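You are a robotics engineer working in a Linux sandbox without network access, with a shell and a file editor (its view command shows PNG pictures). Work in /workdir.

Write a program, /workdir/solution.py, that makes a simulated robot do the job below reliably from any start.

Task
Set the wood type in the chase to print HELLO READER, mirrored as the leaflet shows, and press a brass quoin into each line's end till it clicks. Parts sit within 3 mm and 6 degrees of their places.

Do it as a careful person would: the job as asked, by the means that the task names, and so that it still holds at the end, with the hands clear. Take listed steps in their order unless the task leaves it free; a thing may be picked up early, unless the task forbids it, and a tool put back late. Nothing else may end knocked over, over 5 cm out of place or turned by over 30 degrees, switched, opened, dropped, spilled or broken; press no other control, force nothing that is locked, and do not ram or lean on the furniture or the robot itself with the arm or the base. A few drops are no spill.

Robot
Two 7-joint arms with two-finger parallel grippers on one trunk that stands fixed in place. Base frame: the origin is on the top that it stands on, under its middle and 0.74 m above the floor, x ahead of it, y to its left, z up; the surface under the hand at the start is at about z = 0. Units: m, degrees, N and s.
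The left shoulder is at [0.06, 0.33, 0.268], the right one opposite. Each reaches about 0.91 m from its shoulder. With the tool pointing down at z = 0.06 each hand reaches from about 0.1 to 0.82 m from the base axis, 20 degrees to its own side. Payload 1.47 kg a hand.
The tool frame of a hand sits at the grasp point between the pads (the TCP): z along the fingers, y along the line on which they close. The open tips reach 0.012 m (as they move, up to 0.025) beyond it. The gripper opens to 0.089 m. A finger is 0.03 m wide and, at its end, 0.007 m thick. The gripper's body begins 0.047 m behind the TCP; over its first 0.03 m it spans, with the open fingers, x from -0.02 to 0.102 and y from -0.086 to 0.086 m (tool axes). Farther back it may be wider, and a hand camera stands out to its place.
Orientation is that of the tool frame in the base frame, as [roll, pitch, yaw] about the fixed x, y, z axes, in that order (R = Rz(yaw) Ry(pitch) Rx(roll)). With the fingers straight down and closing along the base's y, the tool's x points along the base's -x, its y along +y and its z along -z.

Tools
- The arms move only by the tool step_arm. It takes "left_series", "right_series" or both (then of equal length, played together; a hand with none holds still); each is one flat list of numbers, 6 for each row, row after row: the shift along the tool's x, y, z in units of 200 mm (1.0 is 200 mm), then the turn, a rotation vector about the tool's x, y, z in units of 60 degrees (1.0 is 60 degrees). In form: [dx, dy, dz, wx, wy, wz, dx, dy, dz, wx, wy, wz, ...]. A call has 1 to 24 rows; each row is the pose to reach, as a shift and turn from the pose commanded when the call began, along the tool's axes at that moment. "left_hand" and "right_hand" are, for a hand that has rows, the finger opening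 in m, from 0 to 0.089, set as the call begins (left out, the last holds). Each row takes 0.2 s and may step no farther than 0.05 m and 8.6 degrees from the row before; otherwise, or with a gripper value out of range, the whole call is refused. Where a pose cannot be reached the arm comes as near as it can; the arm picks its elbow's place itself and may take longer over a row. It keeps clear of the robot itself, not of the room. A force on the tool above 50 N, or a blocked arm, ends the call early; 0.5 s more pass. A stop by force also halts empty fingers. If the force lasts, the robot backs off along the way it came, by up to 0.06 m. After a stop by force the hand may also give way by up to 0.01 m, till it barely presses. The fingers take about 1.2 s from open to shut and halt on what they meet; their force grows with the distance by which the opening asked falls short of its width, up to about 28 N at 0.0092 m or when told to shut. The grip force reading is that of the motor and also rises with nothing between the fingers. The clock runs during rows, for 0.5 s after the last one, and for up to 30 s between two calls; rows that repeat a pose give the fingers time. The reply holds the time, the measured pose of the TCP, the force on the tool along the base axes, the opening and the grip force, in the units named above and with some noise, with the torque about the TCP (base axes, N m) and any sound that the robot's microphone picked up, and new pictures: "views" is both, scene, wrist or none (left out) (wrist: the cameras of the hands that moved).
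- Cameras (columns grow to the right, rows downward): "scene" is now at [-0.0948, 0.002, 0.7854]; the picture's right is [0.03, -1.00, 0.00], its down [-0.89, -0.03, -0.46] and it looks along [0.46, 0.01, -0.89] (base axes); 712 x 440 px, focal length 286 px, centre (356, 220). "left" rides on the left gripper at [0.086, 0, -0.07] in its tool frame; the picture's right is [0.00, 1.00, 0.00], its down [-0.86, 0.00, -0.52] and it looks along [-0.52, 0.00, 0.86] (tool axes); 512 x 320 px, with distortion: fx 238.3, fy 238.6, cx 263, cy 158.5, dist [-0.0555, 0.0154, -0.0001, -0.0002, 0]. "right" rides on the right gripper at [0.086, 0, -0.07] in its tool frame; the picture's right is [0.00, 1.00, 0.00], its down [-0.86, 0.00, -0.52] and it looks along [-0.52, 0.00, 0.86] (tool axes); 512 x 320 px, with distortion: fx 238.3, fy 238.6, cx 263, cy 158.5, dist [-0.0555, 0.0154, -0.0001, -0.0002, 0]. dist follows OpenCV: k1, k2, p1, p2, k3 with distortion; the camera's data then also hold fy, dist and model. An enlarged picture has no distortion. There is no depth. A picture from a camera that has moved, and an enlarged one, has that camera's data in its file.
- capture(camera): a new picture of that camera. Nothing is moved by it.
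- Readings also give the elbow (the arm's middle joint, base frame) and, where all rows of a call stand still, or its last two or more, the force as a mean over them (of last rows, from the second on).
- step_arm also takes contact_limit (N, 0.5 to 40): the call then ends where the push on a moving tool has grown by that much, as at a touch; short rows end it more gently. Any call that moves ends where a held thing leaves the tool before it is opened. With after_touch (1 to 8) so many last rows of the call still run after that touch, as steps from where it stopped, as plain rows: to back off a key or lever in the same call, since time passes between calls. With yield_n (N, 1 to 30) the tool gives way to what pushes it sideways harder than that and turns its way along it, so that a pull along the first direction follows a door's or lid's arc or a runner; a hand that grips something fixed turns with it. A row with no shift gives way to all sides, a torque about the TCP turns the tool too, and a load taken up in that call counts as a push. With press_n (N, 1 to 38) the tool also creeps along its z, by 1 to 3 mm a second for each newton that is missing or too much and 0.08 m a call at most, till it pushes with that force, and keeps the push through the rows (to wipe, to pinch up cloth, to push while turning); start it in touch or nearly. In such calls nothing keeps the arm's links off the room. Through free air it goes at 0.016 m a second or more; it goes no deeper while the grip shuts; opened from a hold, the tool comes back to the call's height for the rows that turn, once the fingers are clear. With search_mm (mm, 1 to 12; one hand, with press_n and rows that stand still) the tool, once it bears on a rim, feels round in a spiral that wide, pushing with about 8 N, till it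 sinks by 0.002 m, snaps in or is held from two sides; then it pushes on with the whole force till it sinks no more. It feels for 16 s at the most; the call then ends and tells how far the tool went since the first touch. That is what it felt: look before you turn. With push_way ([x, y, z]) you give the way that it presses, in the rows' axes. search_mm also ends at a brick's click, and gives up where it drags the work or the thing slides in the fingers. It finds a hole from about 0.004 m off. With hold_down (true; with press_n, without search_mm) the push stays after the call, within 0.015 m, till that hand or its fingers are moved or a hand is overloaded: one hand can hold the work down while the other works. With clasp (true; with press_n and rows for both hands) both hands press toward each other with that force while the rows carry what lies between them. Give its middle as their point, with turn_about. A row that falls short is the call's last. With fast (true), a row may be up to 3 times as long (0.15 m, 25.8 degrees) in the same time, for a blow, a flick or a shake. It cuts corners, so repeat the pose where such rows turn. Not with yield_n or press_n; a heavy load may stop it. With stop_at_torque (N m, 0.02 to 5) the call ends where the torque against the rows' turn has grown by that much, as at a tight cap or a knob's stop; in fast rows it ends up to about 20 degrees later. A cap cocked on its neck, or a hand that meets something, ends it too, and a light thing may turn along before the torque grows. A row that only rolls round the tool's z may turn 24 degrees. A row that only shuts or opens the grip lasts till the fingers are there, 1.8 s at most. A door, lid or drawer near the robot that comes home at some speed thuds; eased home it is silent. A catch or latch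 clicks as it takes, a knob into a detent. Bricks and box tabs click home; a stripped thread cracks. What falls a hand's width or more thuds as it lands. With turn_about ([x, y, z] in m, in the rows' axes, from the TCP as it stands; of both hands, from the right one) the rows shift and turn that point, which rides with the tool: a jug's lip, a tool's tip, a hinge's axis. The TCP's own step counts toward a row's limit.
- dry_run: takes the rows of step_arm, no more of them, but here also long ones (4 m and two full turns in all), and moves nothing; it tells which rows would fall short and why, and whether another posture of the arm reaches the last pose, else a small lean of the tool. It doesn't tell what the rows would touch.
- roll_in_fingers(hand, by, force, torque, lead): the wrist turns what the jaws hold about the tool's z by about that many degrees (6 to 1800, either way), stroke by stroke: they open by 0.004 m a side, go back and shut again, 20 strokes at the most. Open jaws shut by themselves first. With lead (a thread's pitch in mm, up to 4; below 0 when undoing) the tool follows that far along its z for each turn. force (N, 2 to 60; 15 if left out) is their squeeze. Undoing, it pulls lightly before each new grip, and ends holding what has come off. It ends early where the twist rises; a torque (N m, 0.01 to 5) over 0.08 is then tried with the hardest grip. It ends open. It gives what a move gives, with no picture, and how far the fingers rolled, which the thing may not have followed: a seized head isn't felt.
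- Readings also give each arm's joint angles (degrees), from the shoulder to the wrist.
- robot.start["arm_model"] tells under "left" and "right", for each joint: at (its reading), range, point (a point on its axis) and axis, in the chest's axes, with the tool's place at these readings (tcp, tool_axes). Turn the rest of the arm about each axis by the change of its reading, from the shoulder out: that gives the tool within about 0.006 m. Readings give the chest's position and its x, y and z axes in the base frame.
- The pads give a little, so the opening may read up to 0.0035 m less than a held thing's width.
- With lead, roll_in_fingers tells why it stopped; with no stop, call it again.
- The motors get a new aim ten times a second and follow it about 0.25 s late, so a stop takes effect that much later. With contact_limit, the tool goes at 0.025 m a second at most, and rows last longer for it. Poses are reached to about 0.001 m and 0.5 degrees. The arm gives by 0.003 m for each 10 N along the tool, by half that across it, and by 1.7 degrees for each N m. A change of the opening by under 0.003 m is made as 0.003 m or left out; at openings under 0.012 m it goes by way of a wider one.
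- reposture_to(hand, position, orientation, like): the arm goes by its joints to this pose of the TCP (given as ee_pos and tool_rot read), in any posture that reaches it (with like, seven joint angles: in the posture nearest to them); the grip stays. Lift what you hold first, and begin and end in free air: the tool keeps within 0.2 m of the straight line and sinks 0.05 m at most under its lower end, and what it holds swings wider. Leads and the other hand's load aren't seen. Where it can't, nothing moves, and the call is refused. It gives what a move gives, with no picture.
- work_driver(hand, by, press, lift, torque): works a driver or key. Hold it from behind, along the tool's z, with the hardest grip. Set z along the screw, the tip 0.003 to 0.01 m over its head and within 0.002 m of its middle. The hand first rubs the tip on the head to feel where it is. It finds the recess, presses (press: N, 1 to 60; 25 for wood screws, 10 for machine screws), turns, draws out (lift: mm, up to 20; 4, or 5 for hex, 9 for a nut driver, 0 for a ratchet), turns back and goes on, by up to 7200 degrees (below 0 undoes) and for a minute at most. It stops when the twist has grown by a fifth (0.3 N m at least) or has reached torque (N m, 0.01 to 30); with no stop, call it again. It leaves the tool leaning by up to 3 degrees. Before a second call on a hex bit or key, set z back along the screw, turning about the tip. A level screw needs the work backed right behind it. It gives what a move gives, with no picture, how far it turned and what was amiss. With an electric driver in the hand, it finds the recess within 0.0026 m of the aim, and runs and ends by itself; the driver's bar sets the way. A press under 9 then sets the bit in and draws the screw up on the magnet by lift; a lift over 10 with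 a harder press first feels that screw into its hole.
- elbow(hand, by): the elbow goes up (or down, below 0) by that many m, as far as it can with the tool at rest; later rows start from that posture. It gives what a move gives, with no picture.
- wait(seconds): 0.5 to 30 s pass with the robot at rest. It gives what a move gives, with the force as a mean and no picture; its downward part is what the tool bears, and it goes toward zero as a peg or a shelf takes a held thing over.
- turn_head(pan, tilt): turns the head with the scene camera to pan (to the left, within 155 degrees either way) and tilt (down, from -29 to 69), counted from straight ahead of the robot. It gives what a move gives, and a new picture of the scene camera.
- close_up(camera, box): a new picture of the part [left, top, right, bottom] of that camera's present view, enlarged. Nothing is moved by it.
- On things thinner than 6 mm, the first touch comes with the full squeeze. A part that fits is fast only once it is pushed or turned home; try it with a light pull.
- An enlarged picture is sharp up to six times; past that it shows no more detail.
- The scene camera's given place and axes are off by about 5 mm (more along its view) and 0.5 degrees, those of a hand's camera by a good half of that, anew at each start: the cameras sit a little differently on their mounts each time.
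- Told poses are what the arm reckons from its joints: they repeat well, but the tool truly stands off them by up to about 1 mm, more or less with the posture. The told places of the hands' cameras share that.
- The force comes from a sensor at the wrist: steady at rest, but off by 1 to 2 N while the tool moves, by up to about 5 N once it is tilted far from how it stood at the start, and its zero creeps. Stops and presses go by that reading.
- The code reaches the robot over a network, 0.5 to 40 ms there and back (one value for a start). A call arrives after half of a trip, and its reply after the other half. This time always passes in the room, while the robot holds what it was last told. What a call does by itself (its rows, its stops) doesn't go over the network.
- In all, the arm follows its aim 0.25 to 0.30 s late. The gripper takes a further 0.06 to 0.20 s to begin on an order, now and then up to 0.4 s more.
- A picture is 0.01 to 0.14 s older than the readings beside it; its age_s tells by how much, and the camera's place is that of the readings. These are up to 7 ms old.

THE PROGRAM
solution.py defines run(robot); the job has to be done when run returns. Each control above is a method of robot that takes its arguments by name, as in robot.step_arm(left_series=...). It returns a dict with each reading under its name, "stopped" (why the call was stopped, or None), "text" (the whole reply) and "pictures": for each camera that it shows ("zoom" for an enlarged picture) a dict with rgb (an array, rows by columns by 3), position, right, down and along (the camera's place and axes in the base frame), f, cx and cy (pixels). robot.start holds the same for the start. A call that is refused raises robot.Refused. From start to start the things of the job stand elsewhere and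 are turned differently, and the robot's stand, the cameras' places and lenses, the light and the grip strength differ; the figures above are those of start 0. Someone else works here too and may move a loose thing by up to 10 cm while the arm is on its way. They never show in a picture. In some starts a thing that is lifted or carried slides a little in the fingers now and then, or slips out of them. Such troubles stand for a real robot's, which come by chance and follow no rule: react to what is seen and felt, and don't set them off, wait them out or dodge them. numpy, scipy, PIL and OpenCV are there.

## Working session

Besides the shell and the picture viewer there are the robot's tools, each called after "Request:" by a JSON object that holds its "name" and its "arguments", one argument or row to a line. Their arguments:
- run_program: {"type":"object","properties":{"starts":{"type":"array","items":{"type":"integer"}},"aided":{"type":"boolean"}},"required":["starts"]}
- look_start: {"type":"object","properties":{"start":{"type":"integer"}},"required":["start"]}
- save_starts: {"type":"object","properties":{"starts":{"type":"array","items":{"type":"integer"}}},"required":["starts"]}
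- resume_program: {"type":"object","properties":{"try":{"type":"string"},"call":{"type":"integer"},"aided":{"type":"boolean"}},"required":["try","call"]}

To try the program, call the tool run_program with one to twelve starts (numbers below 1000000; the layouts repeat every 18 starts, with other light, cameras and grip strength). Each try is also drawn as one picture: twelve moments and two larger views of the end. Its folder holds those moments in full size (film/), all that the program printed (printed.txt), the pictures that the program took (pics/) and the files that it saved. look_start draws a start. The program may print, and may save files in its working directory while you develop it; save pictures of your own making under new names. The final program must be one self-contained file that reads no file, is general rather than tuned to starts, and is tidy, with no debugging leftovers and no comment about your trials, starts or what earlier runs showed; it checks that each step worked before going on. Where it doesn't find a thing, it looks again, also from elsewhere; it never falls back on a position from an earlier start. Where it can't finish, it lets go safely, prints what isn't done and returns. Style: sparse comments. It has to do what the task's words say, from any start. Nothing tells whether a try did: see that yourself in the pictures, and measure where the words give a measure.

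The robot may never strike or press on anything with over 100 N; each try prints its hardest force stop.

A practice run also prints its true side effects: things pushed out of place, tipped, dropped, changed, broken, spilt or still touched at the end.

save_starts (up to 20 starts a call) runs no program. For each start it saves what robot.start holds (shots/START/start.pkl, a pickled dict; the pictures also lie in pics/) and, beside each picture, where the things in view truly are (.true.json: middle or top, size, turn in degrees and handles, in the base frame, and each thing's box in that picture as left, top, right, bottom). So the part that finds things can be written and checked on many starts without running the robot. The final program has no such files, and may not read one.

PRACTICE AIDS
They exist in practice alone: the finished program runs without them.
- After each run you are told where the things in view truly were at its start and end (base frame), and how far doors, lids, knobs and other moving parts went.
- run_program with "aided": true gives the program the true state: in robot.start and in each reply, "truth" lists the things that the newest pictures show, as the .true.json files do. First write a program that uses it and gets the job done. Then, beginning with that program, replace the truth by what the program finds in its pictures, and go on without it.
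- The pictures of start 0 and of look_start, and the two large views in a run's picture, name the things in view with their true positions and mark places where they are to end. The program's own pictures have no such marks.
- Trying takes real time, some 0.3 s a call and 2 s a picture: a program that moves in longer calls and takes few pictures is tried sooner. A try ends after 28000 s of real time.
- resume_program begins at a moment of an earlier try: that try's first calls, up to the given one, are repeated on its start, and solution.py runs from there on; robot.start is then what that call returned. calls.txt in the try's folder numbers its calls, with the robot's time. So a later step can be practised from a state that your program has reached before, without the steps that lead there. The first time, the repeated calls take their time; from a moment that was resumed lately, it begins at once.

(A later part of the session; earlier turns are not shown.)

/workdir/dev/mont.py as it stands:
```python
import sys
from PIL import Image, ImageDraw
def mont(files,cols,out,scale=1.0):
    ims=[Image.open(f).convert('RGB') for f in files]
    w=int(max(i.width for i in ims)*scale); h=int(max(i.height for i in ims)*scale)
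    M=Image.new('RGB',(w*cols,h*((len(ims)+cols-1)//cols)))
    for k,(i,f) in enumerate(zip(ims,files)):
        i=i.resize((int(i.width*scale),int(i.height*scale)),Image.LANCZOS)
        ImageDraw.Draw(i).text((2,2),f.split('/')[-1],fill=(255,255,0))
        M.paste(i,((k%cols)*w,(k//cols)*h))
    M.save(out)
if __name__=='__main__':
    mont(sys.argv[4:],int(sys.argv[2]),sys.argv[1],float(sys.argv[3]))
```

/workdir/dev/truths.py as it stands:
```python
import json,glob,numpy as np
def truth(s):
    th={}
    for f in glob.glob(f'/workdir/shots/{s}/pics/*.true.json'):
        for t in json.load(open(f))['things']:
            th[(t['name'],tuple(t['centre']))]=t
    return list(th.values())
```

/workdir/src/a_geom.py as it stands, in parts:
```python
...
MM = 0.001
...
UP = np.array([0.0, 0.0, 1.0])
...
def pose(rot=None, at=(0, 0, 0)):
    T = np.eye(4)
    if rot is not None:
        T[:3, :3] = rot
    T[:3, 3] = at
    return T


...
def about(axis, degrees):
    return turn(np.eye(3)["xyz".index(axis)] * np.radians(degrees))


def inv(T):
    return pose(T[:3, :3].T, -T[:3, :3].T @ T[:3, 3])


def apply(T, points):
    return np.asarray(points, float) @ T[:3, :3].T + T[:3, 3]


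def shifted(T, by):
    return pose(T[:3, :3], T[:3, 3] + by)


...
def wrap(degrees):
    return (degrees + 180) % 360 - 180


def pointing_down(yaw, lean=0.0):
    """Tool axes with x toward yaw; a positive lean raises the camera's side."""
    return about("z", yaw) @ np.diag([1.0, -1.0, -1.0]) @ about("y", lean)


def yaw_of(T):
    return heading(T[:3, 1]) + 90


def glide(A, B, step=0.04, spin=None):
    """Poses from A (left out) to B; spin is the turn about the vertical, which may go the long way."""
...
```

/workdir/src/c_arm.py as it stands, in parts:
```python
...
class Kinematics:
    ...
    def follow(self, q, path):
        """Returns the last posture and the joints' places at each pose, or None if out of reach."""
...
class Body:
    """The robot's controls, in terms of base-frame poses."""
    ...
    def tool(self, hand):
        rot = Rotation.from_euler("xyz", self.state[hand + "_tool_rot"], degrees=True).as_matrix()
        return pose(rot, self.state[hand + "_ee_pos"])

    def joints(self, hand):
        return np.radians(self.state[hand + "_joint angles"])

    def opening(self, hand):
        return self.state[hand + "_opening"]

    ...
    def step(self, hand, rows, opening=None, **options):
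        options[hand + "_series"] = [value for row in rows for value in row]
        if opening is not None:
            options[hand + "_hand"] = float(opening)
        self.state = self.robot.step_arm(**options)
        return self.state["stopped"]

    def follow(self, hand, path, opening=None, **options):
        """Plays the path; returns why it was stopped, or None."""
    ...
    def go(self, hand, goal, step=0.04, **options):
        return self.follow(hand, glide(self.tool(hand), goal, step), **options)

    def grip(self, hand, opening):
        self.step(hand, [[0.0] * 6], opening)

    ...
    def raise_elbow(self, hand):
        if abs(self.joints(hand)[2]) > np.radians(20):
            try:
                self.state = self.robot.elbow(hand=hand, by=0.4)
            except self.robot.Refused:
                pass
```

View /tmp/m.png

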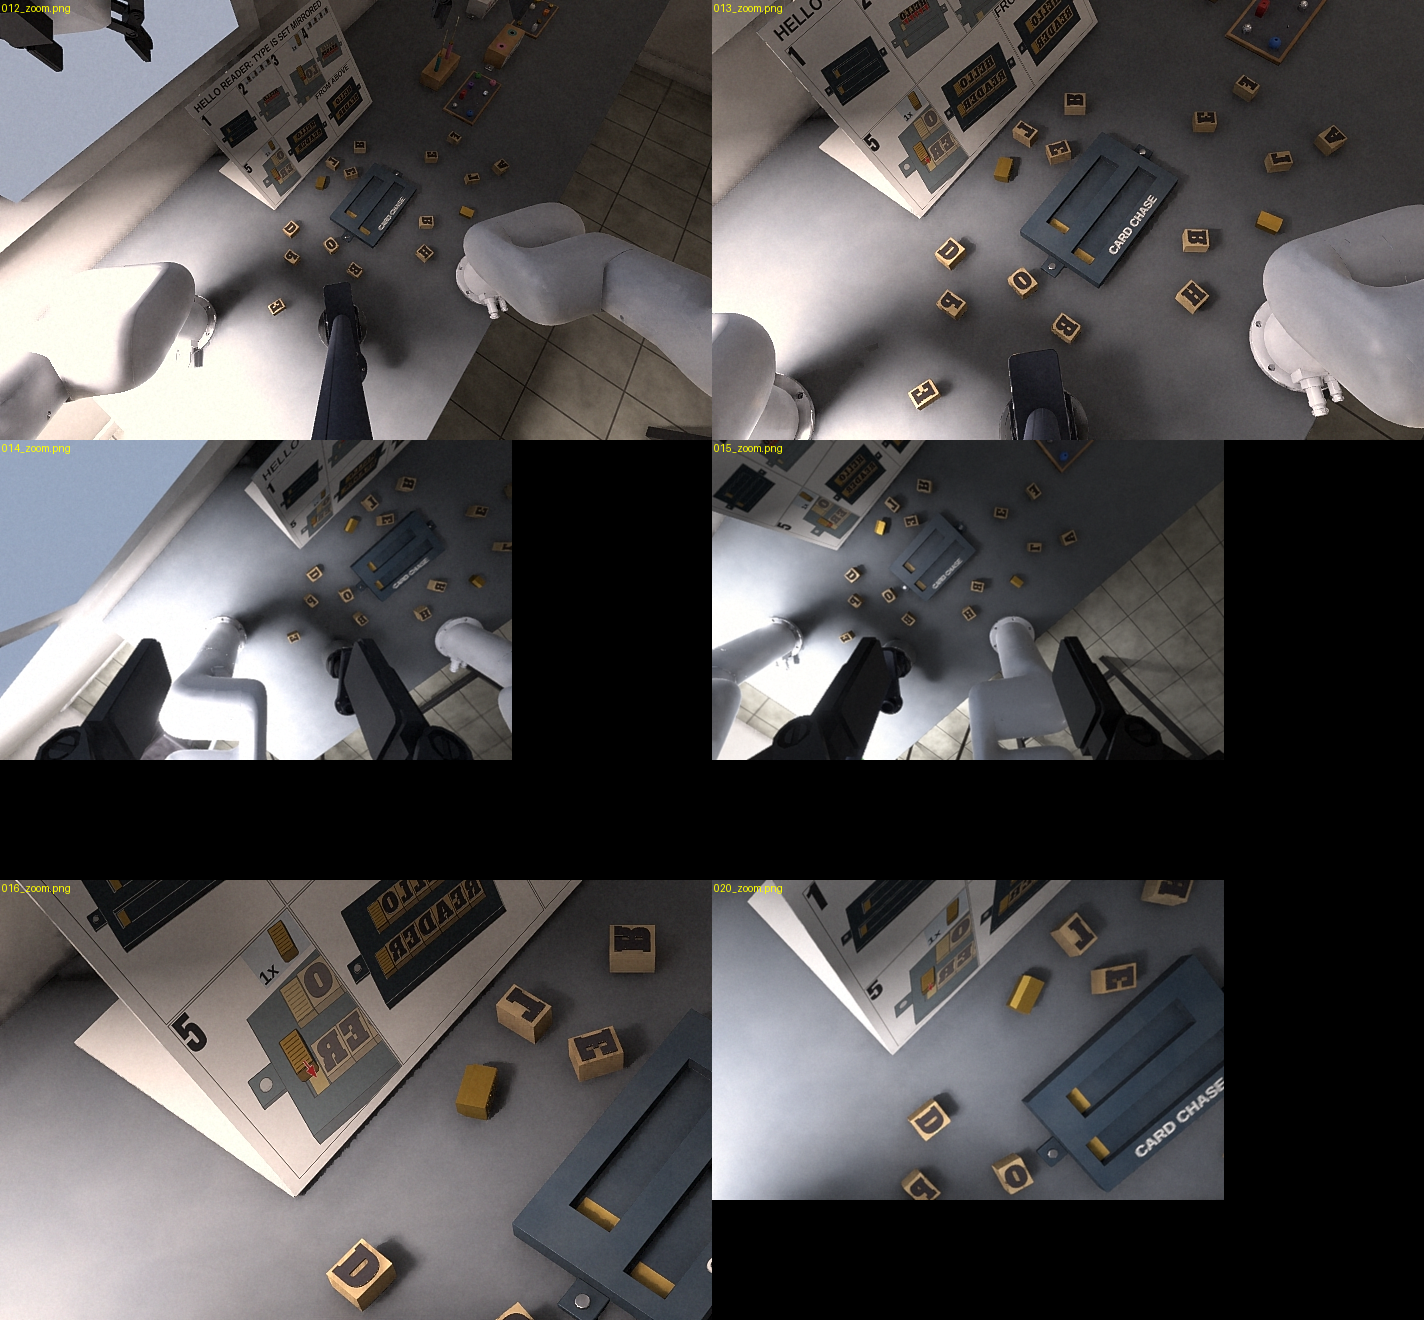

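```bash
cd /workdir && python3 dev/mont.py /tmp/m.png 2 1 runs/009_start21/pics/012_zoom.png runs/009_start21/pics/013_zoom.png runs/009_start25/pics/012_zoom.png runs/009_start25/pics/013_zoom.png runs/009_start30/pics/012_zoom.png runs/009_start30/pics/013_zoom.png; python3 - <<'E'
import sys; sys.path.insert(0,'dev')
from truths import truth
for s in (0,2):
    for t in truth(s): print(s,t['name'],t['centre'],t['size'],t['yaw'],t['tilt'])
E
```

```text
0 letter h block [0.407, 0.181, 0.012] [0.026, 0.03, 0.023] -142.0 0
0 letter e block [0.352, -0.245, 0.012] [0.021, 0.03, 0.023] 98.0 0
0 letter l block [0.298, 0.385, 0.012] [0.02, 0.03, 0.023] 156.0 0
0 letter l block [0.206, -0.12, 0.012] [0.02, 0.03, 0.023] 155.0 0
0 letter o block [0.162, 0.282, 0.012] [0.024, 0.03, 0.023] -114.0 0
0 letter r block [0.355, -0.302, 0.012] [0.024, 0.03, 0.023] 122.0 0
0 letter e block [0.444, 0.013, 0.012] [0.021, 0.03, 0.023] 42.0 0
0 letter a block [0.18, -0.042, 0.012] [0.027, 0.03, 0.023] -135.0 0
0 letter d block [0.178, 0.1, 0.012] [0.025, 0.03, 0.023] 46.0 0
0 letter e block [0.368, -0.145, 0.012] [0.021, 0.03, 0.023] -106.0 0
0 letter r block [0.233, 0.12, 0.012] [0.024, 0.03, 0.023] 54.0 0
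0 brass quoin [0.432, 0.068, 0.008] [0.016, 0.03, 0.02] -172.0 90
0 brass quoin [0.302, -0.145, 0.008] [0.016, 0.03, 0.02] -95.0 90
0 teal pen blank [0.407, -0.42, 0.087] [0.012, 0.012, 0.164] -90.0 0
0 pink pen blank [0.407, -0.48, 0.087] [0.012, 0.012, 0.164] -90.0 0
0 pen blank holder [0.408, -0.45, 0.02] [0.12, 0.06, 0.04] -90.0 0
2 letter h block [0.135, -0.208, 0.012] [0.026, 0.03, 0.023] -54.0 0
2 letter e block [0.372, -0.072, 0.012] [0.021, 0.03, 0.023] 10.0 0
2 letter l block [0.409, -0.031, 0.012] [0.02, 0.03, 0.023] -44.0 0
2 letter l block [0.309, -0.373, 0.012] [0.02, 0.03, 0.023] 179.0 0
2 letter o block [0.186, 0.002, 0.012] [0.024, 0.03, 0.023] 122.0 0
2 letter r block [0.449, -0.108, 0.012] [0.024, 0.03, 0.023] 171.0 0
2 letter e block [0.065, 0.134, 0.012] [0.021, 0.03, 0.023] -154.0 0
2 letter a block [0.331, -0.456, 0.012] [0.027, 0.03, 0.023] 26.0 0
2 letter d block [0.241, 0.089, 0.012] [0.025, 0.03, 0.023] 41.0 0
2 letter e block [0.39, -0.287, 0.012] [0.021, 0.03, 0.023] 171.0 0
2 letter r block [0.21, -0.231, 0.012] [0.024, 0.03, 0.023] -10.0 0
2 brass quoin [0.358, 0.007, 0.008] [0.016, 0.03, 0.02] 69.0 90
2 brass quoin [0.221, -0.334, 0.008] [0.016, 0.03, 0.02] 144.0 90
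2 type leaflet [0.519, 0.047, 0.133] [0.42, 0.193, 0.265] -45.0 0
2 blue ball bead [0.509, -0.426, 0.016] [0.018, 0.018, 0.016] -45.0 0
2 letter f block [0.437, -0.362, 0.012] [0.02, 0.03, 0.023] -50.0 0
```

View /tmp/m.png

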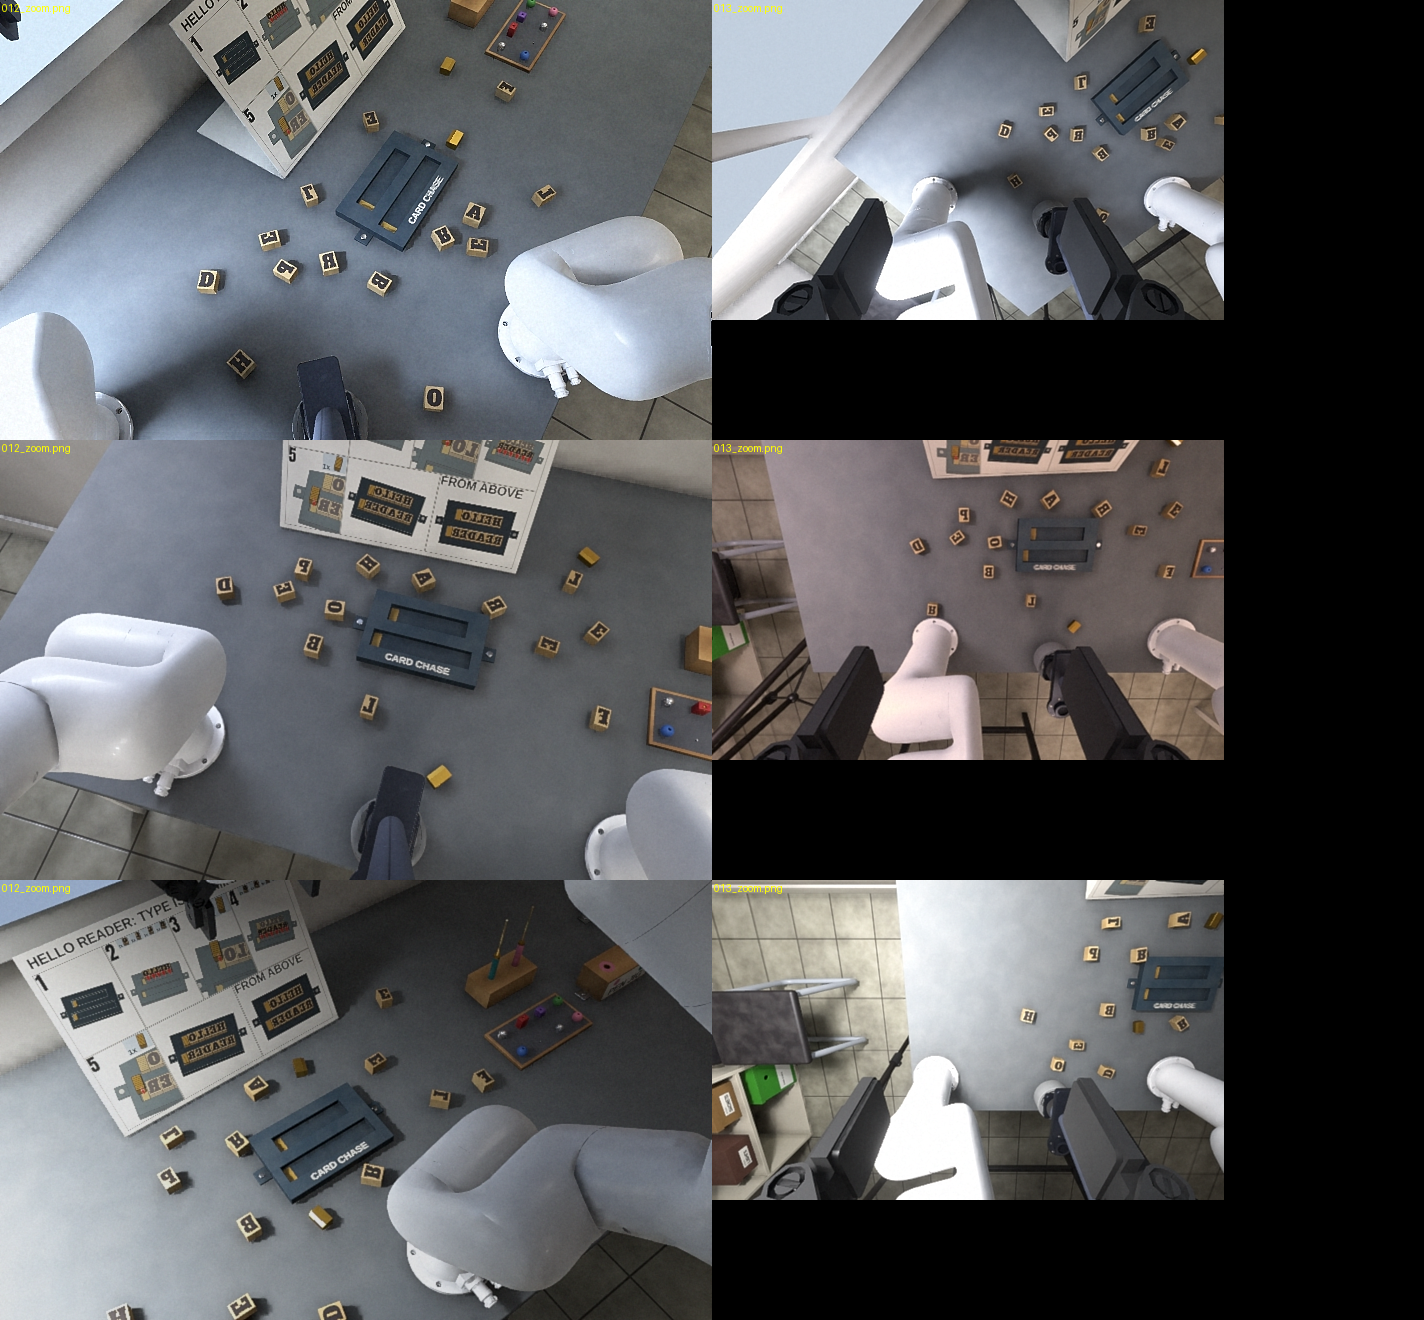

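```bash
cd /workdir && cat dev/t2.py; cat runs/007_start0/printed.txt | cut -c1-400 | tail -40; python3 - <<'E'
import sys; sys.path.insert(0,'dev')
from truths import truth
for s in range(18):
    print(s,[ (t['name'][:12],t['centre'][:2],t['yaw']) for t in truth(s) if 'quoin' in t['name'] or 'leaflet' in t['name'] or 'holder' in t['name']])
E
```

```text
from kin import *
from meas1 import ray,tri
import re
from scipy.optimize import least_squares
np.set_printoptions(precision=1,suppress=True,linewidth=200)
D=pickle.load(open('../runs/008_start0/dry.pkl','rb'))
def boxpts(lo,hi,sp):
    g=np.stack(np.meshgrid(*[np.linspace(a,b,max(2,int(np.ceil((b-a)/sp))+1)) for a,b in zip(lo,hi)],indexing='ij'),-1).reshape(-1,3)
    return g[((g==lo)|(g==hi)).any(1)]
o=21
parts={'pad':[((-15,o,-14),(15,o+7,24)),((-15,-o-7,-14),(15,-o,24))],'back':[((-8,-o-14,-25),(8,o+14,14))],'kn':[((-8,-72,-60),(8,72,-42))],'body':[((-24,-53,-100),(34,53,-45)),((-34,-48,-150),(36,48,-100))],'box':[((-57,-15,-118),(-30,15,-80))],'cam':[((76,-13,-97),(108,13,-63))]}
H={k:np.vstack([boxpts(np.array(a),np.array(b),5) for a,b in v])/1000 for k,v in parts.items()}
t=np.linspace(0,6.28,24); H['wrist']=np.array([[.039*np.cos(a),.039*np.sin(a),z] for a in t for z in np.linspace(-.15,-.29,15)])
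names=np.concatenate([[k]*len(v) for k,v in H.items()]); HP=np.vstack(list(H.values()))
S=[]
for i,d in enumerate(D):
    m=re.search(r"short: row 3 \(row 3: the arm would meet the robot's body; short by ([\d.]+) m and 0.0",d['text'])
    if m:
        p1,R=d['way'][1];p2=d['way'][2][0]; u=(p1-p2)/np.linalg.norm(p1-p2); p=p2+u*float(m[1]); S.append((i<130,d,p,HP@R.T+p))
def cyl(P,c,r,z0,z1):
    a=np.hypot(P[:,0]-c[0],P[:,1]-c[1])-r; b=np.maximum(z0-P[:,2],P[:,2]-z1)
    return np.hypot(np.maximum(a,0),np.maximum(b,0))+np.minimum(np.maximum(a,b),0)
def box(P,lo,hi):
    q=np.maximum(lo-P,P-hi); return np.linalg.norm(np.maximum(q,0),axis=1)+np.minimum(q.max(1),0)
def mast(P,x): return np.stack([cyl(P,(x[7],0),x[0],0,x[1]),box(P,np.array([-.1,-x[2],x[3]]),np.array([x[4],x[2],x[5]])),cyl(P,(x[8],0),x[6],0,.5)])
def base(P,x): return np.stack([cyl(P,(.06,.33),x[0],0,x[1]),cyl(P,(.06,.33),x[2],0,.3)])
for which,f,x0 in ((True,mast,[.05,.06,.025,.09,.07,.11,.03,0,-.03]),(False,base,[.075,.15,.065])):
    X=[s for s in S if s[0]==which]
    r=least_squares(lambda x:[f(s[3],x).min() for s in X],x0,loss='soft_l1',f_scale=.003,diff_step=1e-2,x_scale=.01); print(r.x*1000,len(X),np.percentile(r.fun*1000,[0,5,25,50,75,95,100]))
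    for s in X[:60]:
        v=f(s[3],r.x); k,j=np.unravel_index(v.argmin(),v.shape); d=s[1]
        if abs(v.min())>.006: print(' a%d yaw%d tilt%d z%.3f'%(d['a'],d['yaw'],d['tilt'],s[2][2]),k,names[j],(s[3][j]*1000).round(),'%.1f'%(v.min()*1000))
for which,c in ((True,(0,0)),(False,(.06,.33))):
    X=[s for s in S if s[0]==which]
    rows=[]
    for s in X:
        d=s[1]; R=d['way'][1][1]; tip=s[2]+R[:,2]*.02
        rel=(d['yaw']-d['a']+180)%360-180
        rho=np.hypot(s[3][:,0]-c[0],s[3][:,1]-c[1]); lo=s[3][:,2]<.055; hi=(s[3][:,2]>.07)&(s[3][:,2]<.14); top=s[3][:,2]>.14
        rows.append((np.hypot(*(tip[:2]-c))*1000,d['a'],rel,d['tilt'],s[2][2]*1000,rho[lo].min()*1000 if lo.any() else 0,rho[hi].min()*1000,rho[top].min()*1000))
    print('tip a rel tilt z | rho lo hi top'); print(np.array(sorted(r for r in rows if r[4]<50))[:22].round())
from meas1 import *
L=pickle.load(open('../runs/008_start0/log.pkl','rb'))
print(tri([(L[1]['pic'],(247,131)),(L[2]['pic'],(372,290))])*1000,tri([(L[1]['pic'],(237,148)),(L[2]['pic'],(350,290))])*1000)
p=L[3]['pic']
# leaflet corners
import pickle
for uv,z in (((37,11),.265),((628,30),.265),((63,402),0.002)):
    c,r=ray(p,uv); print((c+r*(z-c[2])/r[2])*1000)
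slide [ 0.3452 -0.0017  0.0435] err [ 0.2 -0.4  0.5] [0.2 0.2 0.1] F [-0.3, 2.8, 1.0] op 0.02 0.1 {'time_s': 45.6}
open [ 0.3449 -0.0036  0.0437] err [-0.1 -2.3  0.7] [0.2 0.2 0. ] F [0.4, 0.3, 0.2] op 0.0381 0.0 {'time_s': 46.8}
[{'name': 'letter h block', 'centre': [0.344, -0.03, 0.02], 'size': [0.026, 0.03, 0.023], 'yaw': -90.0, 'tilt': 0, 'foot_top_z': [0.008, 0.031]}]
hover [0.3042 0.3832 0.0748] err [ 0.7  0.6 -0.7] [0.1 0.2 0.3] F [0.2, -0.3, 0.1] op 0.0421 0.0 {'time_s': 52.9}
down [0.3039 0.3823 0.0358] err [ 0.4 -0.3  0.3] [ 0.1 -0.3 -0.4] F [0.4, 0.0, 0.2] op 0.0421 0.1 {'time_s': 54.1}
grip [0.3038 0.3823 0.0358] err [ 0.3 -0.3  0.3] [ 0.1 -0.3 -0.4] F [0.6, 0.2, 0.1] op 0.03 24.7 {'time_s': 55.4}
lift [0.3036 0.3818 0.0855]  F [0.3, 0.1, -0.4] op 0.03 25.2 {'time_s': 56.4}
above [0.3446 0.0228 0.0723] err [-0.4  0.1 -0.7] [ 0.3 -0.1 -0.1] F [0.5, 0.0, 0.2] op 0.03 25.2 {'time_s': 62.5}
align [0.3452 0.0212 0.0566] err [ 0.2 -1.5  0.6] [-0.3 -0.2  0.3] F [0.4, 0.3, 0.2] op 0.03 24.8 {'time_s': 64.2}
align [0.3449 0.0232 0.0558] err [-0.1  0.5 -0.2] [ 0.2  0.3 -0.2] F [0.6, 0.2, 0.4] op 0.03 24.7 {'time_s': 64.9}
align [0.3449 0.0222 0.0559] err [-0.1 -0.5 -0.1] [ 0.2 -0.2 -0.2] F [0.4, 0.0, 0.5] op 0.03 25.7 {'time_s': 65.7}
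stopped stopped in row 5 (left hand): the force on the tool changed by as much as was asked; the commanded pose now lies on the row's line, as far along as the tool got
in [0.3444 0.0224 0.0451] err [-0.6 -0.3  2.1] [-0.3 -0.2  0.3] F [0.2, 0.3, 1.0] op 0.03 25.1 {'time_s': 67.4, 'stopped in row 5 (left hand)': "the force on the tool changed by as much as was asked; the commanded pose now lies on the row's line, as far along as the tool got"}
ease [0.3449 0.0224 0.0463] err [-0.1 -0.3  3.3] [ 0.2  0.3 -0.2] F [0.4, 0.1, -0.1] op 0.03 25.3 {'time_s': 68.2}
slide [0.3446 0.018  0.047 ] err [-0.4 -1.7  4. ] [-0.2 -0.2 -0.2] F [-0.3, 0.2, 0.1] op 0.03 24.8 {'time_s': 70.0}
open [0.3447 0.0181 0.046 ] err [-0.3 -1.6  3. ] [-0.2 -0.2  0.3] F [-0.1, 0.1, 0.2] op 0.0381 0.0 {'time_s': 70.9}
[{'name': 'letter h block', 'centre': [0.344, -0.03, 0.02], 'size': [0.026, 0.03, 0.023], 'yaw': -90.0, 'tilt': 0, 'foot_top_z': [0.008, 0.031]}, {'name': 'letter l block', 'centre': [0.344, 0.011, 0.02], 'size': [0.02, 0.03, 0.023], 'yaw': -90.0, 'tilt': 0, 'foot_top_z': [0.008, 0.031]}]
[-0.02980902 -0.34071865 -0.93969262] [-0.08715574 -0.9961947   0.        ]
qdown [ 0.303  -0.1289  0.0293] err [-0.4 -0.2 -0.4] [ 0.   0.3 -0.2] F [0.3, 0.3, 0.3] op 0.0416 0.0 {'time_s': 87.7}
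grip [ 0.3029 -0.1288  0.0293] err [-0.5 -0.1 -0.4] [ 0.   0.3 -0.2] F [0.0, 0.4, 0.3] op 0.03 26.6 {'time_s': 88.8}
[[-0.09  1.    0.01]
 [-0.99 -0.09  0.14]
 [ 0.14  0.    0.99]]
flip [ 0.2781 -0.1884  0.0696] err [ 0.4  0.3 -0.2] [-0.2 -0.2 -0.1] F [0.2, -1.8, -0.5] op 0.03 26.5 {'time_s': 92.6}
[62.2, -47.6, -94.3, 176.9, 23.3, 26.0, -130.9]
stopped stopped in row 11 (right hand): the force on the tool changed by as much as was asked; the commanded pose now lies on the row's line, as far along as the tool got
stand [ 0.2777 -0.1885  0.0301] err [0.  0.2 0.3] [ 0.3 -0.2 -0.1] F [0.8, -2.0, 0.9] op 0.03 26.2 {'time_s': 95.7, 'stopped in row 11 (right hand)': "the force on the tool changed by as much as was asked; the commanded pose now lies on the row's line, as far along as the tool got"}
open [ 0.2776 -0.1885  0.0301] err [-0.1  0.2  0.3] [ 0.3 -0.2 -0.1] F [0.2, -1.7, 0.1] op 0.0421 0.0 {'time_s': 96.9}
{'name': 'brass quoin', 'centre': [0.279, -0.171, 0.01], 'size': [0.016, 0.03, 0.02], 'yaw': -95.0, 'tilt': 0, 'foot_top_z': [0.0, 0.02]}
grip [ 0.2792 -0.1628  0.0353] err [-0.5  0.2 -0.2] [ 0.2  0.4 -0.2] F [0.0, 0.3, 0.2] op 0.03 27.8 {'time_s': 104.3}
align [0.3457 0.0845 0.0561] err [0.7 0.  0.1] [0.3 0.3 0.1] F [0.2, -0.1, -0.5] op 0.03 27.6 {'time_s': 109.3}
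align [0.3447 0.0856 0.0559] err [-0.3  1.1 -0.1] [-0.2  0.2  0.1] F [0.2, 0.1, -0.6] op 0.03 28.0 {'time_s': 110.1}
stopped stopped in row 5 (right hand): the force on the tool changed by as much as was asked; the commanded pose now lies on the row's line, as far along as the tool got
in [0.3443 0.0844 0.0446] err [-0.7 -0.1  1.6] [-0.2 -0.2  0. ] F [-0.3, 0.3, 0.2] op 0.03 28.1 {'time_s': 111.9, 'stopped in row 5 (right hand)': "the force on the tool changed by as much as was asked; the commanded pose now lies on the row's line, as far along as the tool got"}
press [0.3445 0.0849 0.0445] err [-0.5  0.4  1.5] [-0.3 -0.   0. ] F [-3.7, -2.0, 7.1] op 0.03 27.4 {'time_s': 113.4}
press [0.3442 0.0851 0.0442] err [-0.8  0.6  1.2] [-0.3  0.  -0.1] F [-5.6, -3.5, 13.5] op 0.03 27.3 {'time_s': 115.0}
press [0.3443 0.0852 0.044 ] err [-0.7  0.7  1. ] [-0.4  0.1 -0. ] F [-9.2, -8.2, 24.6] op 0.03 27.8 {'time_s': 116.6}
press [0.3447 0.0855 0.043 ] err [-0.3  1.   0. ] [-0.1  0.  -0.1] F [-11.1, -12.6, 34.9] op 0.03 28.0 {'time_s': 118.2}
open [0.3446 0.0853 0.0432] err [-0.4  0.8  0.2] [-0.1  0.  -0.1] F [0.2, -0.3, -0.1] op 0.0381 0.0 {'time_s': 120.3}
[{'name': 'letter h block', 'centre': [0.344, -0.03, 0.02], 'size': [0.026, 0.03, 0.023], 'yaw': -90.0, 'tilt': 0, 'foot_top_z': [0.008, 0.031]}, {'name': 'letter l block', 'centre': [0.344, 0.011, 0.02], 'size': [0.02, 0.03, 0.023], 'yaw': -90.0, 'tilt': 0, 'foot_top_z': [0.008, 0.031]}, {'name': 'brass quoin', 'centre': [0.344, 0.077, 0.019], 'size': [0.016, 0.03, 0.02], 'yaw': -90.0, 'tilt': 0,
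0 [('brass quoin', [0.432, 0.068], -172.0), ('brass quoin', [0.302, -0.145], -95.0), ('pen blank ho', [0.408, -0.45], -90.0)]
1 [('brass quoin', [0.169, 0.056], 155.0), ('brass quoin', [0.228, -0.025], -85.0), ('type leaflet', [0.632, 0.025], -90.0)]
2 [('brass quoin', [0.358, 0.007], 69.0), ('brass quoin', [0.221, -0.334], 144.0), ('type leaflet', [0.519, 0.047], -45.0)]
3 [('brass quoin', [0.426, -0.31], 47.0), ('brass quoin', [0.593, -0.348], -106.0), ('type leaflet', [0.632, -0.082], -45.0)]
4 [('brass quoin', [0.041, -0.116], -92.0), ('brass quoin', [0.116, -0.034], 126.0), ('type leaflet', [0.612, 0.102], -90.0)]
5 [('brass quoin', [0.43, 0.042], 170.0), ('brass quoin', [0.339, -0.194], 72.0), ('type leaflet', [0.593, 0.112], -91.0)]
6 [('brass quoin', [0.404, -0.05], 79.0), ('brass quoin', [0.486, 0.132], -25.0), ('type leaflet', [0.628, 0.115], -91.0)]
7 [('brass quoin', [0.102, -0.051], 52.0), ('brass quoin', [0.546, -0.218], 145.0), ('type leaflet', [0.571, 0.11], -88.0)]
8 [('brass quoin', [0.211, -0.112], -19.0), ('brass quoin', [0.298, -0.122], -44.0), ('pen blank ho', [0.408, -0.4], -90.0)]
9 [('brass quoin', [0.335, -0.128], -4.0), ('brass quoin', [0.177, -0.137], 166.0), ('type leaflet', [0.615, -0.043], -95.0)]
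10 [('brass quoin', [0.193, 0.004], 69.0), ('brass quoin', [0.413, -0.07], -16.0), ('type leaflet', [0.597, -0.002], -94.0)]
11 [('brass quoin', [0.465, -0.128], -74.0), ('brass quoin', [0.356, -0.324], 104.0), ('type leaflet', [0.565, 0.041], -44.0)]
12 [('brass quoin', [0.207, -0.206], 99.0), ('brass quoin', [0.458, -0.332], -110.0)]
13 [('brass quoin', [0.181, 0.189], -7.0), ('brass quoin', [0.105, 0.039], 154.0), ('type leaflet', [0.622, 0.021], -89.0)]
14 [('brass quoin', [0.051, -0.07], 122.0), ('brass quoin', [0.171, -0.054], -171.0), ('type leaflet', [0.611, 0.026], -95.0)]
15 [('brass quoin', [0.355, -0.313], -112.0), ('brass quoin', [0.569, -0.334], -29.0), ('type leaflet', [0.626, -0.043], -41.0)]
16 [('brass quoin', [0.419, -0.371], -12.0), ('brass quoin', [0.425, -0.113], -145.0), ('type leaflet', [0.539, 0.003], -51.0)]
17 [('brass quoin', [0.109, -0.125], 107.0), ('brass quoin', [0.473, -0.136], 130.0)]
```

```bash
cd /workdir && cat > dev/test_line.py <<'E'

import pickle
W=dict(h=26.1,e=21.1,l=19.5,o=24.45,r=23.6,a=27.2,d=25.3)
def run(robot):
    b=Body(robot); log=[]
    T0={}
    for t in robot.start['truth']: T0.setdefault(t['name'],[]).append(t)
    def say(h,tag):
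        print(tag,(b.tool(h)[:3,3]*1000).round(1),'F',b.state[h+'_contact_force'],'op',b.opening(h),b.state[h+'_gripper_force'],str(b.state['stopped'])[:30],[ (k,v) for k,v in b.state.items() if 'sound' in k or 'click' in str(v)[:300] and k!='text'])
    def travel(h,goal,z=0.13):
        T=b.tool(h); A=shifted(T,[0,0,max(0,z-T[2,3])]); Bp=shifted(goal,[0,0,max(0,z-goal[2,3])]); best=None
        s=wrap(yaw_of(Bp)-yaw_of(A))
        for spin in (s,s-360*np.sign(s)):
            path=glide(T,A)+glide(A,Bp,spin=spin)+glide(Bp,goal)
            f=b.arms[h].follow(b.joints(h),path)
            if f is not None: return path,f[0]
        return None
    def ok(h,goal):
        r=travel(h,goal); print(b.follow(h,r[0])); 
    def zoom(h,P,half,tag):
        T=b.tool(h); c=apply(T,[0.086,0,-0.07]); d=T[:3,:3].T@(np.array(P)-c)
        x=d[1]; y=d@[-0.856,0,-0.517]; z=d@[-0.517,0,0.856]
        u=263+238.3*x/z; v=158.5+238.3*y/z; w=238.3*half/z
        r=robot.close_up(camera=h,box=[int(round(q)) for q in [max(0,u-w*1.6),max(0,v-w),min(512,u+w*1.6),min(320,v+w)]])
        log.append(dict(tag=tag,h=h,pic=r['pictures']['zoom'],T=T,truth=r.get('truth'))); return r.get('truth')
    def park(h):
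        s=1 if h=='left' else -1
        T=b.tool(h); b.go(h,shifted(T,[0,0,0.4-T[2,3]])); ok(h,pose(pointing_down(s*50),[0.22,s*0.52,0.45])); b.raise_elbow(h)
    park('right')
    edge=-0.0432; cur='left'
    todo=[('h',0,'left',0),('e',1,'left',1.0),('l',0,'left',-1.5),('o',0,'left',0),('l',1,'left',0)]
    todo=[('h',0,0),('e',1,1.0),('l',0,-1.5),('l',1,2.0),('o',0,-2.5)]
    h='left'
    for ch,k,off in todo:
        if ch=='o': todo_h='right'; park('left'); h='right'
        b.grip(h,0.042)
        for look in range(2):
            t=T0['letter %s block'%ch][k]; w=W[ch]*MM
            O=pose(about('z',t['yaw']),[*t['centre'][:2],0])
            best=None
            for flip in (0,180):
                G=pose(pointing_down(flip),[-((0.030-w)/2+0.001),0,0.0355])
                r=travel(h,shifted(O@G,[0,0,0.04]))
                if r is None: continue
                P=pose(about('z',-90),[0.3445+off*MM,edge+w/2+0.003,0.008])
                s=wrap(yaw_of(P@G)-yaw_of(O@G))
                for spin in (s,s-360*np.sign(s)):
                    A=shifted(O@G,[0,0,0.06]); path=glide(A,shifted(P@G,[0,0,0.03]),spin=spin)
                    f=b.arms[h].follow(r[1],[A]+path)
                    if f is not None and (best is None or abs(spin)<best[0]): best=(abs(spin),G,r[0],path,P)
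            _,G,p1,p2,P=best
            b.follow(h,p1)
            tr=zoom(h,t['centre'],0.04,'hover')
            if any(x['name']==t['name'] and np.linalg.norm(np.subtract(x['centre'],t['centre']))<0.002 for x in tr): break
            tr=robot.close_up(camera=h,box=[0,0,512,320])['truth']+robot.close_up(camera='scene',box=[0,0,712,440])['truth']
            c=[x for x in tr if x['name']==t['name'] and all(np.linalg.norm(np.subtract(x['centre'],y['centre']))>0.002 for y in T0[t['name']]) and x['centre'][2]<0.015]
            print('moved',c); T0[t['name']][k]=c[0]
        b.go(h,O@G,0.02); b.grip(h,0.02); say(h,'grip '+ch)
        b.go(h,shifted(O@G,[0,0,0.06])); b.follow(h,p2)
        zoom(h,apply(b.tool(h),[0,0,0.035]),0.05,'held')
        b.go(h,shifted(P@G,[0,0,0.012])); say(h,'above')
        b.follow(h,glide(b.tool(h),shifted(P@G,[0,0,-0.002]),0.003),contact_limit=4); say(h,'in off %s'%off)
        if b.tool(h)[2,3]>0.049:
            T=b.tool(h); path=[shifted(T,[d*MM,0,0]) for d in (0,1,2,3,2,1,0,-1,-2,-3,-2,-1,0)]
            b.follow(h,path,press_n=3); say(h,'wiggle'); print(b.state['text'][:300])
            T=b.tool(h); b.follow(h,glide(T,pose(T[:3,:3],[0.3445,T[1,3],0.0415]),0.003),contact_limit=4); say(h,'in again')
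        T=b.tool(h); b.go(h,shifted(T,[0,0,0.001])); T=b.tool(h)
        b.follow(h,glide(T,shifted(T,[0,-0.006,0]),0.002),contact_limit=3); say(h,'slide')
        b.grip(h,0.038); b.go(h,shifted(b.tool(h),[0,0,0.05]))
        print([(x['name'],x['centre'],x['yaw']) for x in zoom(h,P[:3,3],0.05,'set')])
        edge+=w
    # quoin
    t=T0['brass quoin'][1]; b.grip(h,0.042)
    foot=about('z',t['yaw'])[:,0]; Rq=np.array([UP,np.cross(-foot,UP),-foot]).T
    O=pose(Rq,t['centre']); R=pointing_down(t['yaw']+180,-20)
    tip=np.array(t['centre'])-foot*0.008; tip[2]=0.0015+0.015*np.sin(np.radians(20))
    Tg=pose(R,tip-R[:,2]*0.0245); G=inv(O)@Tg
    ok(h,shifted(Tg,-R[:,2]*0.04)); print([(x['name'],x['centre'],x['yaw']) for x in zoom(h,t['centre'],0.03,'q')])
    b.go(h,Tg,0.02); b.grip(h,0.02); say(h,'qgrip'); b.go(h,shifted(Tg,[0,0,0.06]))
    R2=pointing_down(t['yaw']+180,62); S=pose(R2,[0,0,0]); C=apply(S@inv(G),[0,0,0]); S=pose(R2,np.array([0.279,-0.171,0.0115])-C)
    b.go(h,shifted(S,[0,0,0.04])); b.follow(h,glide(b.tool(h),shifted(S,[0,0,-0.004]),0.004),contact_limit=3); say(h,'stand')
    b.grip(h,0.042); b.go(h,shifted(b.tool(h),-R2[:,2]*0.03+[0,0,0.05]))
    t=[x for x in zoom(h,[0.279,-0.171,0.01],0.03,'stood') if 'quoin' in x['name']][0]; print(t)
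    O=pose(about('z',t['yaw']),[*t['centre'][:2],0]); 
    if abs(wrap(t['yaw']+90))>90: O=O@pose(about('z',180))
    G=pose(pointing_down(180),[-0.008,0,0.0355])
    ok(h,shifted(O@G,[0,0,0.04])); zoom(h,t['centre'],0.03,'upright'); b.go(h,O@G,0.02); b.grip(h,0.02); say(h,'qgrip2')
    P=pose(about('z',-90),[0.3445,0.0765,0.008]); ok(h,shifted(P@G,[0,0,0.03])); zoom(h,apply(b.tool(h),[0,0,0.035]),0.05,'qheld')
    b.go(h,shifted(P@G,[0,0,0.012])); b.follow(h,glide(b.tool(h),shifted(P@G,[0,0,-0.002]),0.003),contact_limit=4); say(h,'q in')
    for n in (8,15,25,35):
        b.step(h,[[0.0]*6]*5,press_n=n); say(h,'press %d'%n); print(b.state['text'][-500:] if n==35 else '', 'click' in b.state['text'])
    b.go(h,shifted(b.tool(h),[0,0,0.004])); b.grip(h,0.038); b.go(h,shifted(b.tool(h),[0,0,0.05]))
    print([(x['name'],x['centre'],x['yaw']) for x in zoom(h,P[:3,3],0.05,'qset')])
    pickle.dump(log,open('log.pkl','wb'))
E
cat src/a_geom.py src/c_arm.py dev/test_line.py > solution.py
```

```text
(no output)
```

Request:
{"name": "run_program", "arguments": {
  "starts": [0],
  "aided": true
}}

```text
start 0: the program crashed; ended at 149 s after 98 calls; force stops 0; side effects: none; picture: runs/010_start0/film.png
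truly, at the start (base frame, m): letter h block middle [0.407, 0.181, 0.012], turned -142.0 degrees; letter e block middle [0.352, -0.245, 0.012], turned 98.0 degrees; letter l block middle [0.298, 0.385, 0.012], turned 156.0 degrees; letter l block middle [0.206, -0.12, 0.012], turned 155.0 degrees; letter o block middle [0.162, 0.282, 0.012], turned -114.0 degrees; letter r block middle [0.355, -0.302, 0.012], turned 122.0 degrees; letter e block middle [0.444, 0.013, 0.012], turned 42.0 degrees; letter a block middle [0.18, -0.042, 0.012], turned -135.0 degrees; letter d block middle [0.178, 0.1, 0.012], turned 46.0 degrees; letter e block middle [0.368, -0.145, 0.012], turned -106.0 degrees; letter r block middle [0.233, 0.12, 0.012], turned 54.0 degrees; brass quoin middle [0.432, 0.068, 0.008], turned -172.0 degrees; brass quoin middle [0.302, -0.145, 0.008], turned -95.0 degrees; teal pen blank middle [0.407, -0.42, 0.087], turned -90.0 degrees; pink pen blank middle [0.407, -0.48, 0.087], turned -90.0 degrees; pen blank holder middle [0.408, -0.45, 0.02], turned -90.0 degrees
truly, at the end (base frame, m): letter h block middle [0.344, -0.03, 0.02], turned -90.0 degrees; letter e block middle [0.352, -0.245, 0.012], turned 98.0 degrees; letter l block middle [0.344, 0.014, 0.02], turned -90.0 degrees; letter l block middle [0.344, 0.033, 0.02], turned -91.0 degrees; letter o block middle [0.162, 0.282, 0.012], turned -114.0 degrees; letter r block middle [0.355, -0.302, 0.012], turned 122.0 degrees; letter e block middle [0.344, -0.007, 0.02], turned -90.0 degrees; letter a block middle [0.18, -0.042, 0.012], turned -135.0 degrees; letter d block middle [0.178, 0.1, 0.012], turned 46.0 degrees; letter e block middle [0.368, -0.145, 0.012], turned -106.0 degrees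; letter r block middle [0.233, 0.12, 0.012], turned 54.0 degrees; brass quoin middle [0.432, 0.068, 0.008], turned -172.0 degrees; brass quoin middle [0.279, -0.174, 0.01], turned -95.0 degrees; letter f block middle [0.253, -0.265, 0.012], turned -95.0 degrees; blue ball bead middle [0.259, -0.361, 0.016], turned -90.0 degrees; bead board middle [0.283, -0.43, 0.006], turned -90.0 degrees
[0.344, -0.03, 0.02], -90.0), ('letter e block', [0.352, -0.245, 0.012], 98.0), ('letter l block', [0.344, 0.014, 0.02], -90.0), ('letter l block', [0.344, 0.033, 0.02], -91.0), ('letter o block', [0.162, 0.282, 0.012], -114.0), ('letter r block', [0.355, -0.302, 0.012], 122.0), ('letter e block', [0.344, -0.007, 0.02], -90.0), ('letter a block', [0.18, -0.042, 0.012], -135.0), ('letter d block', [0.178, 0.1, 0.012], 46.0), ('letter e block', [0.368, -0.145, 0.012], -106.0), ('letter r block', [0.233, 0.12, 0.012], 54.0), ('brass quoin', [0.432, 0.068, 0.008], -172.0), ('brass quoin', [0.302, -0.145, 0.008], -95.0), ('letter b block', [0.253, 0.185, 0.012], -90.0), ('letter p block', [0.387, 0.245, 0.012], -89.0), ('type leaflet', [0.588, -0.02, 0.133], -92.0)]
None
[('letter h block', [0.344, -0.03, 0.02], -90.0), ('letter e block', [0.352, -0.245, 0.012], 98.0), ('letter l block', [0.344, 0.014, 0.02], -90.0), ('letter l block', [0.344, 0.033, 0.02], -91.0), ('letter o block', [0.162, 0.282, 0.012], -114.0), ('letter r block', [0.355, -0.302, 0.012], 122.0), ('letter e block', [0.344, -0.007, 0.02], -90.0), ('letter a block', [0.18, -0.042, 0.012], -135.0), ('letter d block', [0.178, 0.1, 0.012], 46.0), ('letter e block', [0.368, -0.145, 0.012], -106.0), ('letter r block', [0.233, 0.12, 0.012], 54.0), ('brass quoin', [0.432, 0.068, 0.008], -172.0), ('brass quoin', [0.302, -0.145, 0.008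], -95.0), ('letter f block', [0.253, -0.265, 0.012], -95.0), ('blue ball bead', [0.259, -0.361, 0.016], -90.0), ('type leaflet', [0.588, -0.02, 0.133], -92.0)]
qgrip [ 302.9 -128.5   28.5] F [0.8, 0.7, 0.7] op 0.03 26.5 None []
stand [ 277.7 -190.1   30.6] F [0.6, -1.6, 1.2] op 0.03 26.4 stopped in row 12 (right hand) []
{'name': 'brass quoin', 'centre': [0.432, 0.068, 0.008], 'size': [0.016, 0.03, 0.02], 'yaw': -172.0, 'tilt': 90, 'foot_top_z': [0.0, 0.016]}
Traceback (most recent call last):
  File "solution.py", line 321, in run
    ok(h,shifted(O@G,[0,0,0.04])); zoom(h,t['centre'],0.03,'upright'); b.go(h,O@G,0.02); b.grip(h,0.02); say(h,'qgrip2')
    ~~^^^^^^^^^^^^^^^^^^^^^^^^^^^
  File "solution.py", line 253, in ok
    r=travel(h,goal); print(b.follow(h,r[0]));
                                       ~^^^
TypeError: 'NoneType' object is not subscriptable
```

```bash
cd /workdir && cut -c1-260 runs/010_start0/printed.txt | grep -v "^\[('letter" | head -60; tail -25 runs/010_start0/calls.txt
```

```text
None
grip h [409.4 183.2  35.5] F [0.0, -0.1, 0.7] op 0.03 24.0 None []
above [345.6 -24.6  55.8] F [0.1, 0.2, 0.5] op 0.03 24.1 None []
in off 0 [344.1 -24.   43.5] F [0.4, -0.3, 0.8] op 0.03 24.0 stopped in row 5 (left hand):  []
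slide [344.1 -26.5  44. ] F [-0.4, 0.2, 0.2] op 0.03 23.7 stopped in row 3 (left hand):  []
grip e [440.    9.4  35.9] F [0.1, -0.2, 0.2] op 0.03 25.0 None []
above [344.9   2.5  55.9] F [0.4, -0.3, 0.1] op 0.03 24.0 None []
in off 1.0 [344.5   1.6  43.5] F [-0.5, 0.4, 1.1] op 0.03 25.2 stopped in row 5 (left hand):  []
slide [ 3.447e+02 -1.000e-01  4.450e+01] F [-3.4, 0.8, 1.2] op 0.03 25.1 stopped in row 3 (left hand):  []
grip l [304.4 382.6  35.4] F [0.3, 0.0, 0.3] op 0.03 25.4 None []
above [342.9  23.5  55.4] F [0.4, 0.3, 0.1] op 0.03 25.1 None []
in off -1.5 [342.7  22.9  52.7] F [-0.2, 0.4, 0.5] op 0.03 25.0 stopped in row 3 (left hand):  []
wiggle [343.8  23.4  44.6] F [3.2, -0.1, 0.2] op 0.03 24.8 None []
time_s: 65.1
left_ee_pos: [0.3438, 0.0234, 0.0446]
left_tool_rot: [179.7, 0.1, 90.0]
left_contact_force: [3.2, -0.1, 0.2]
left_ft_torque: [-0.03, 0.0, 0.06]
left_opening: 0.03
left_gripper_force: 24.8
left_joint angles: [17.2, 11.2, 29.2, 139.8, -11.0, 30.5, 145.3]
left_elbow: [0.1498, 0.2751, 0.545
in again [343.8  23.1  42.9] F [1.1, -0.2, 2.5] op 0.03 25.3 None []
slide [343.9  21.   42.8] F [0.8, 0.3, 0.6] op 0.03 25.6 stopped in row 4 (left hand):  []
grip l [ 212.1 -122.    34.9] F [0.1, 0.1, 0.2] op 0.03 24.7 None []
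above [346.2  41.5  55.9] F [0.3, 0.1, 0.7] op 0.03 25.3 None []
in off 2.0 [347.4  41.4  52.9] F [0.4, -0.1, 0.9] op 0.03 25.2 stopped in row 3 (left hand):  []
wiggle [344.6  41.7  49.4] F [-3.5, -0.2, 1.4] op 0.03 26.0 None []
time_s: 94.6
left_ee_pos: [0.3446, 0.0417, 0.0494]
left_tool_rot: [179.8, 0.2, -90.2]
left_contact_force: [-3.5, -0.2, 1.4]
left_ft_torque: [0.04, 0.12, -0.04]
left_opening: 0.03
left_gripper_force: 26.0
left_joint angles: [14.6, 8.5, 30.0, 142.0, -8.1, 31.2, -38.9]
left_elbow: [0.139, 0.2821, 0.550
in again [344.8  41.3  42.9] F [-2.6, -0.1, 2.0] op 0.03 25.3 stopped in row 3 (left hand):  []
slide [344.8  40.1  43. ] F [-1.9, -1.2, 1.0] op 0.03 25.4 stopped in row 3 (left hand):  []
None
grip o [171.1 179.7 171. ] F [0.3, -0.1, -0.3] op 0.0197 0.1 None []
above [341.3  62.1  54.9] F [0.3, 0.1, -0.3] op 0.0197 0.0 None []
in off -2.5 [342.2  62.1  43.3] F [-1.1, 0.6, 2.5] op 0.02 0.9 None []
slide [342.5  57.4  43.8] F [0.2, 2.8, -0.2] op 0.0197 0.2 None []
None
qgrip [ 302.9 -128.5   28.5] F [0.8, 0.7, 0.7] op 0.03 26.5 None []
stand [ 277.7 -190.1   30.6] F [0.6, -1.6, 1.2] op 0.03 26.4 stopped in row 12 (right hand) []
{'name': 'brass quoin', 'centre': [0.432, 0.068, 0.008], 'size': [0.016, 0.03, 0.02], 'yaw': -172.0, 'tilt': 90, 'foot_top_z': [0.0, 0.016]}
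Traceback (most recent call last):
  File "solution.py", line 321, in run
    ok(h,shifted(O@G,[0,0,0.04])); zoom(h,t['centre'],0.03,'upright'); b.go(h,O@G,0.02); b.grip(h,0.02); say(h,'qgrip2')
    ~~^^^^^^^^^^^^^^^^^^^^^^^^^^^
  File "solution.py", line 253, in ok
    r=travel(h,goal); print(b.follow(h,r[0]));
                                       ~^^^
TypeError: 'NoneType' object is not subscriptable
74 115.6 s close_up
75 116.4 s step_arm
76 117.5 s step_arm
77 118.3 s step_arm
78 119.1 s step_arm
79 119.1 s close_up
80 120.9 s step_arm
81 122.5 s step_arm
82 123.2 s step_arm
83 124.4 s step_arm
84 126.0 s step_arm
85 126.9 s step_arm
86 127.0 s close_up
87 127.9 s step_arm
88 133.4 s step_arm
89 135.0 s step_arm
90 135.0 s close_up
91 136.2 s step_arm
92 137.6 s step_arm
93 138.6 s step_arm
94 141.7 s step_arm
95 146.5 s step_arm
96 147.5 s step_arm
97 148.7 s step_arm
98 148.7 s close_up
```

```bash
cd /workdir && python3 - <<'E'
import pickle,numpy as np,cv2
L=pickle.load(open('runs/004_start0/log.pkl','rb')); Q=[l['pic']['rgb'] for l in L if l['tag']=='q']
L=pickle.load(open('runs/007_start0/log.pkl','rb')); print([l['tag'] for l in L], len(Q))
Q=Q[:6]+[l['pic']['rgb'] for l in L if l['tag'].startswith('q')][:6]
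while len(Q)%3: Q.append(Q[0]*0)
cv2.imwrite('/tmp/m.png',np.vstack([np.hstack(Q[i:i+3]) for i in range(0,len(Q),3)])[...,::-1])
E
```

```text
['hover', 'full', 'held', 'set', 'hover', 'full', 'held', 'set', 'hover', 'full', 'held', 'set', 'hover', 'held', 'held', 'stood', 'held', 'set'] 7
```

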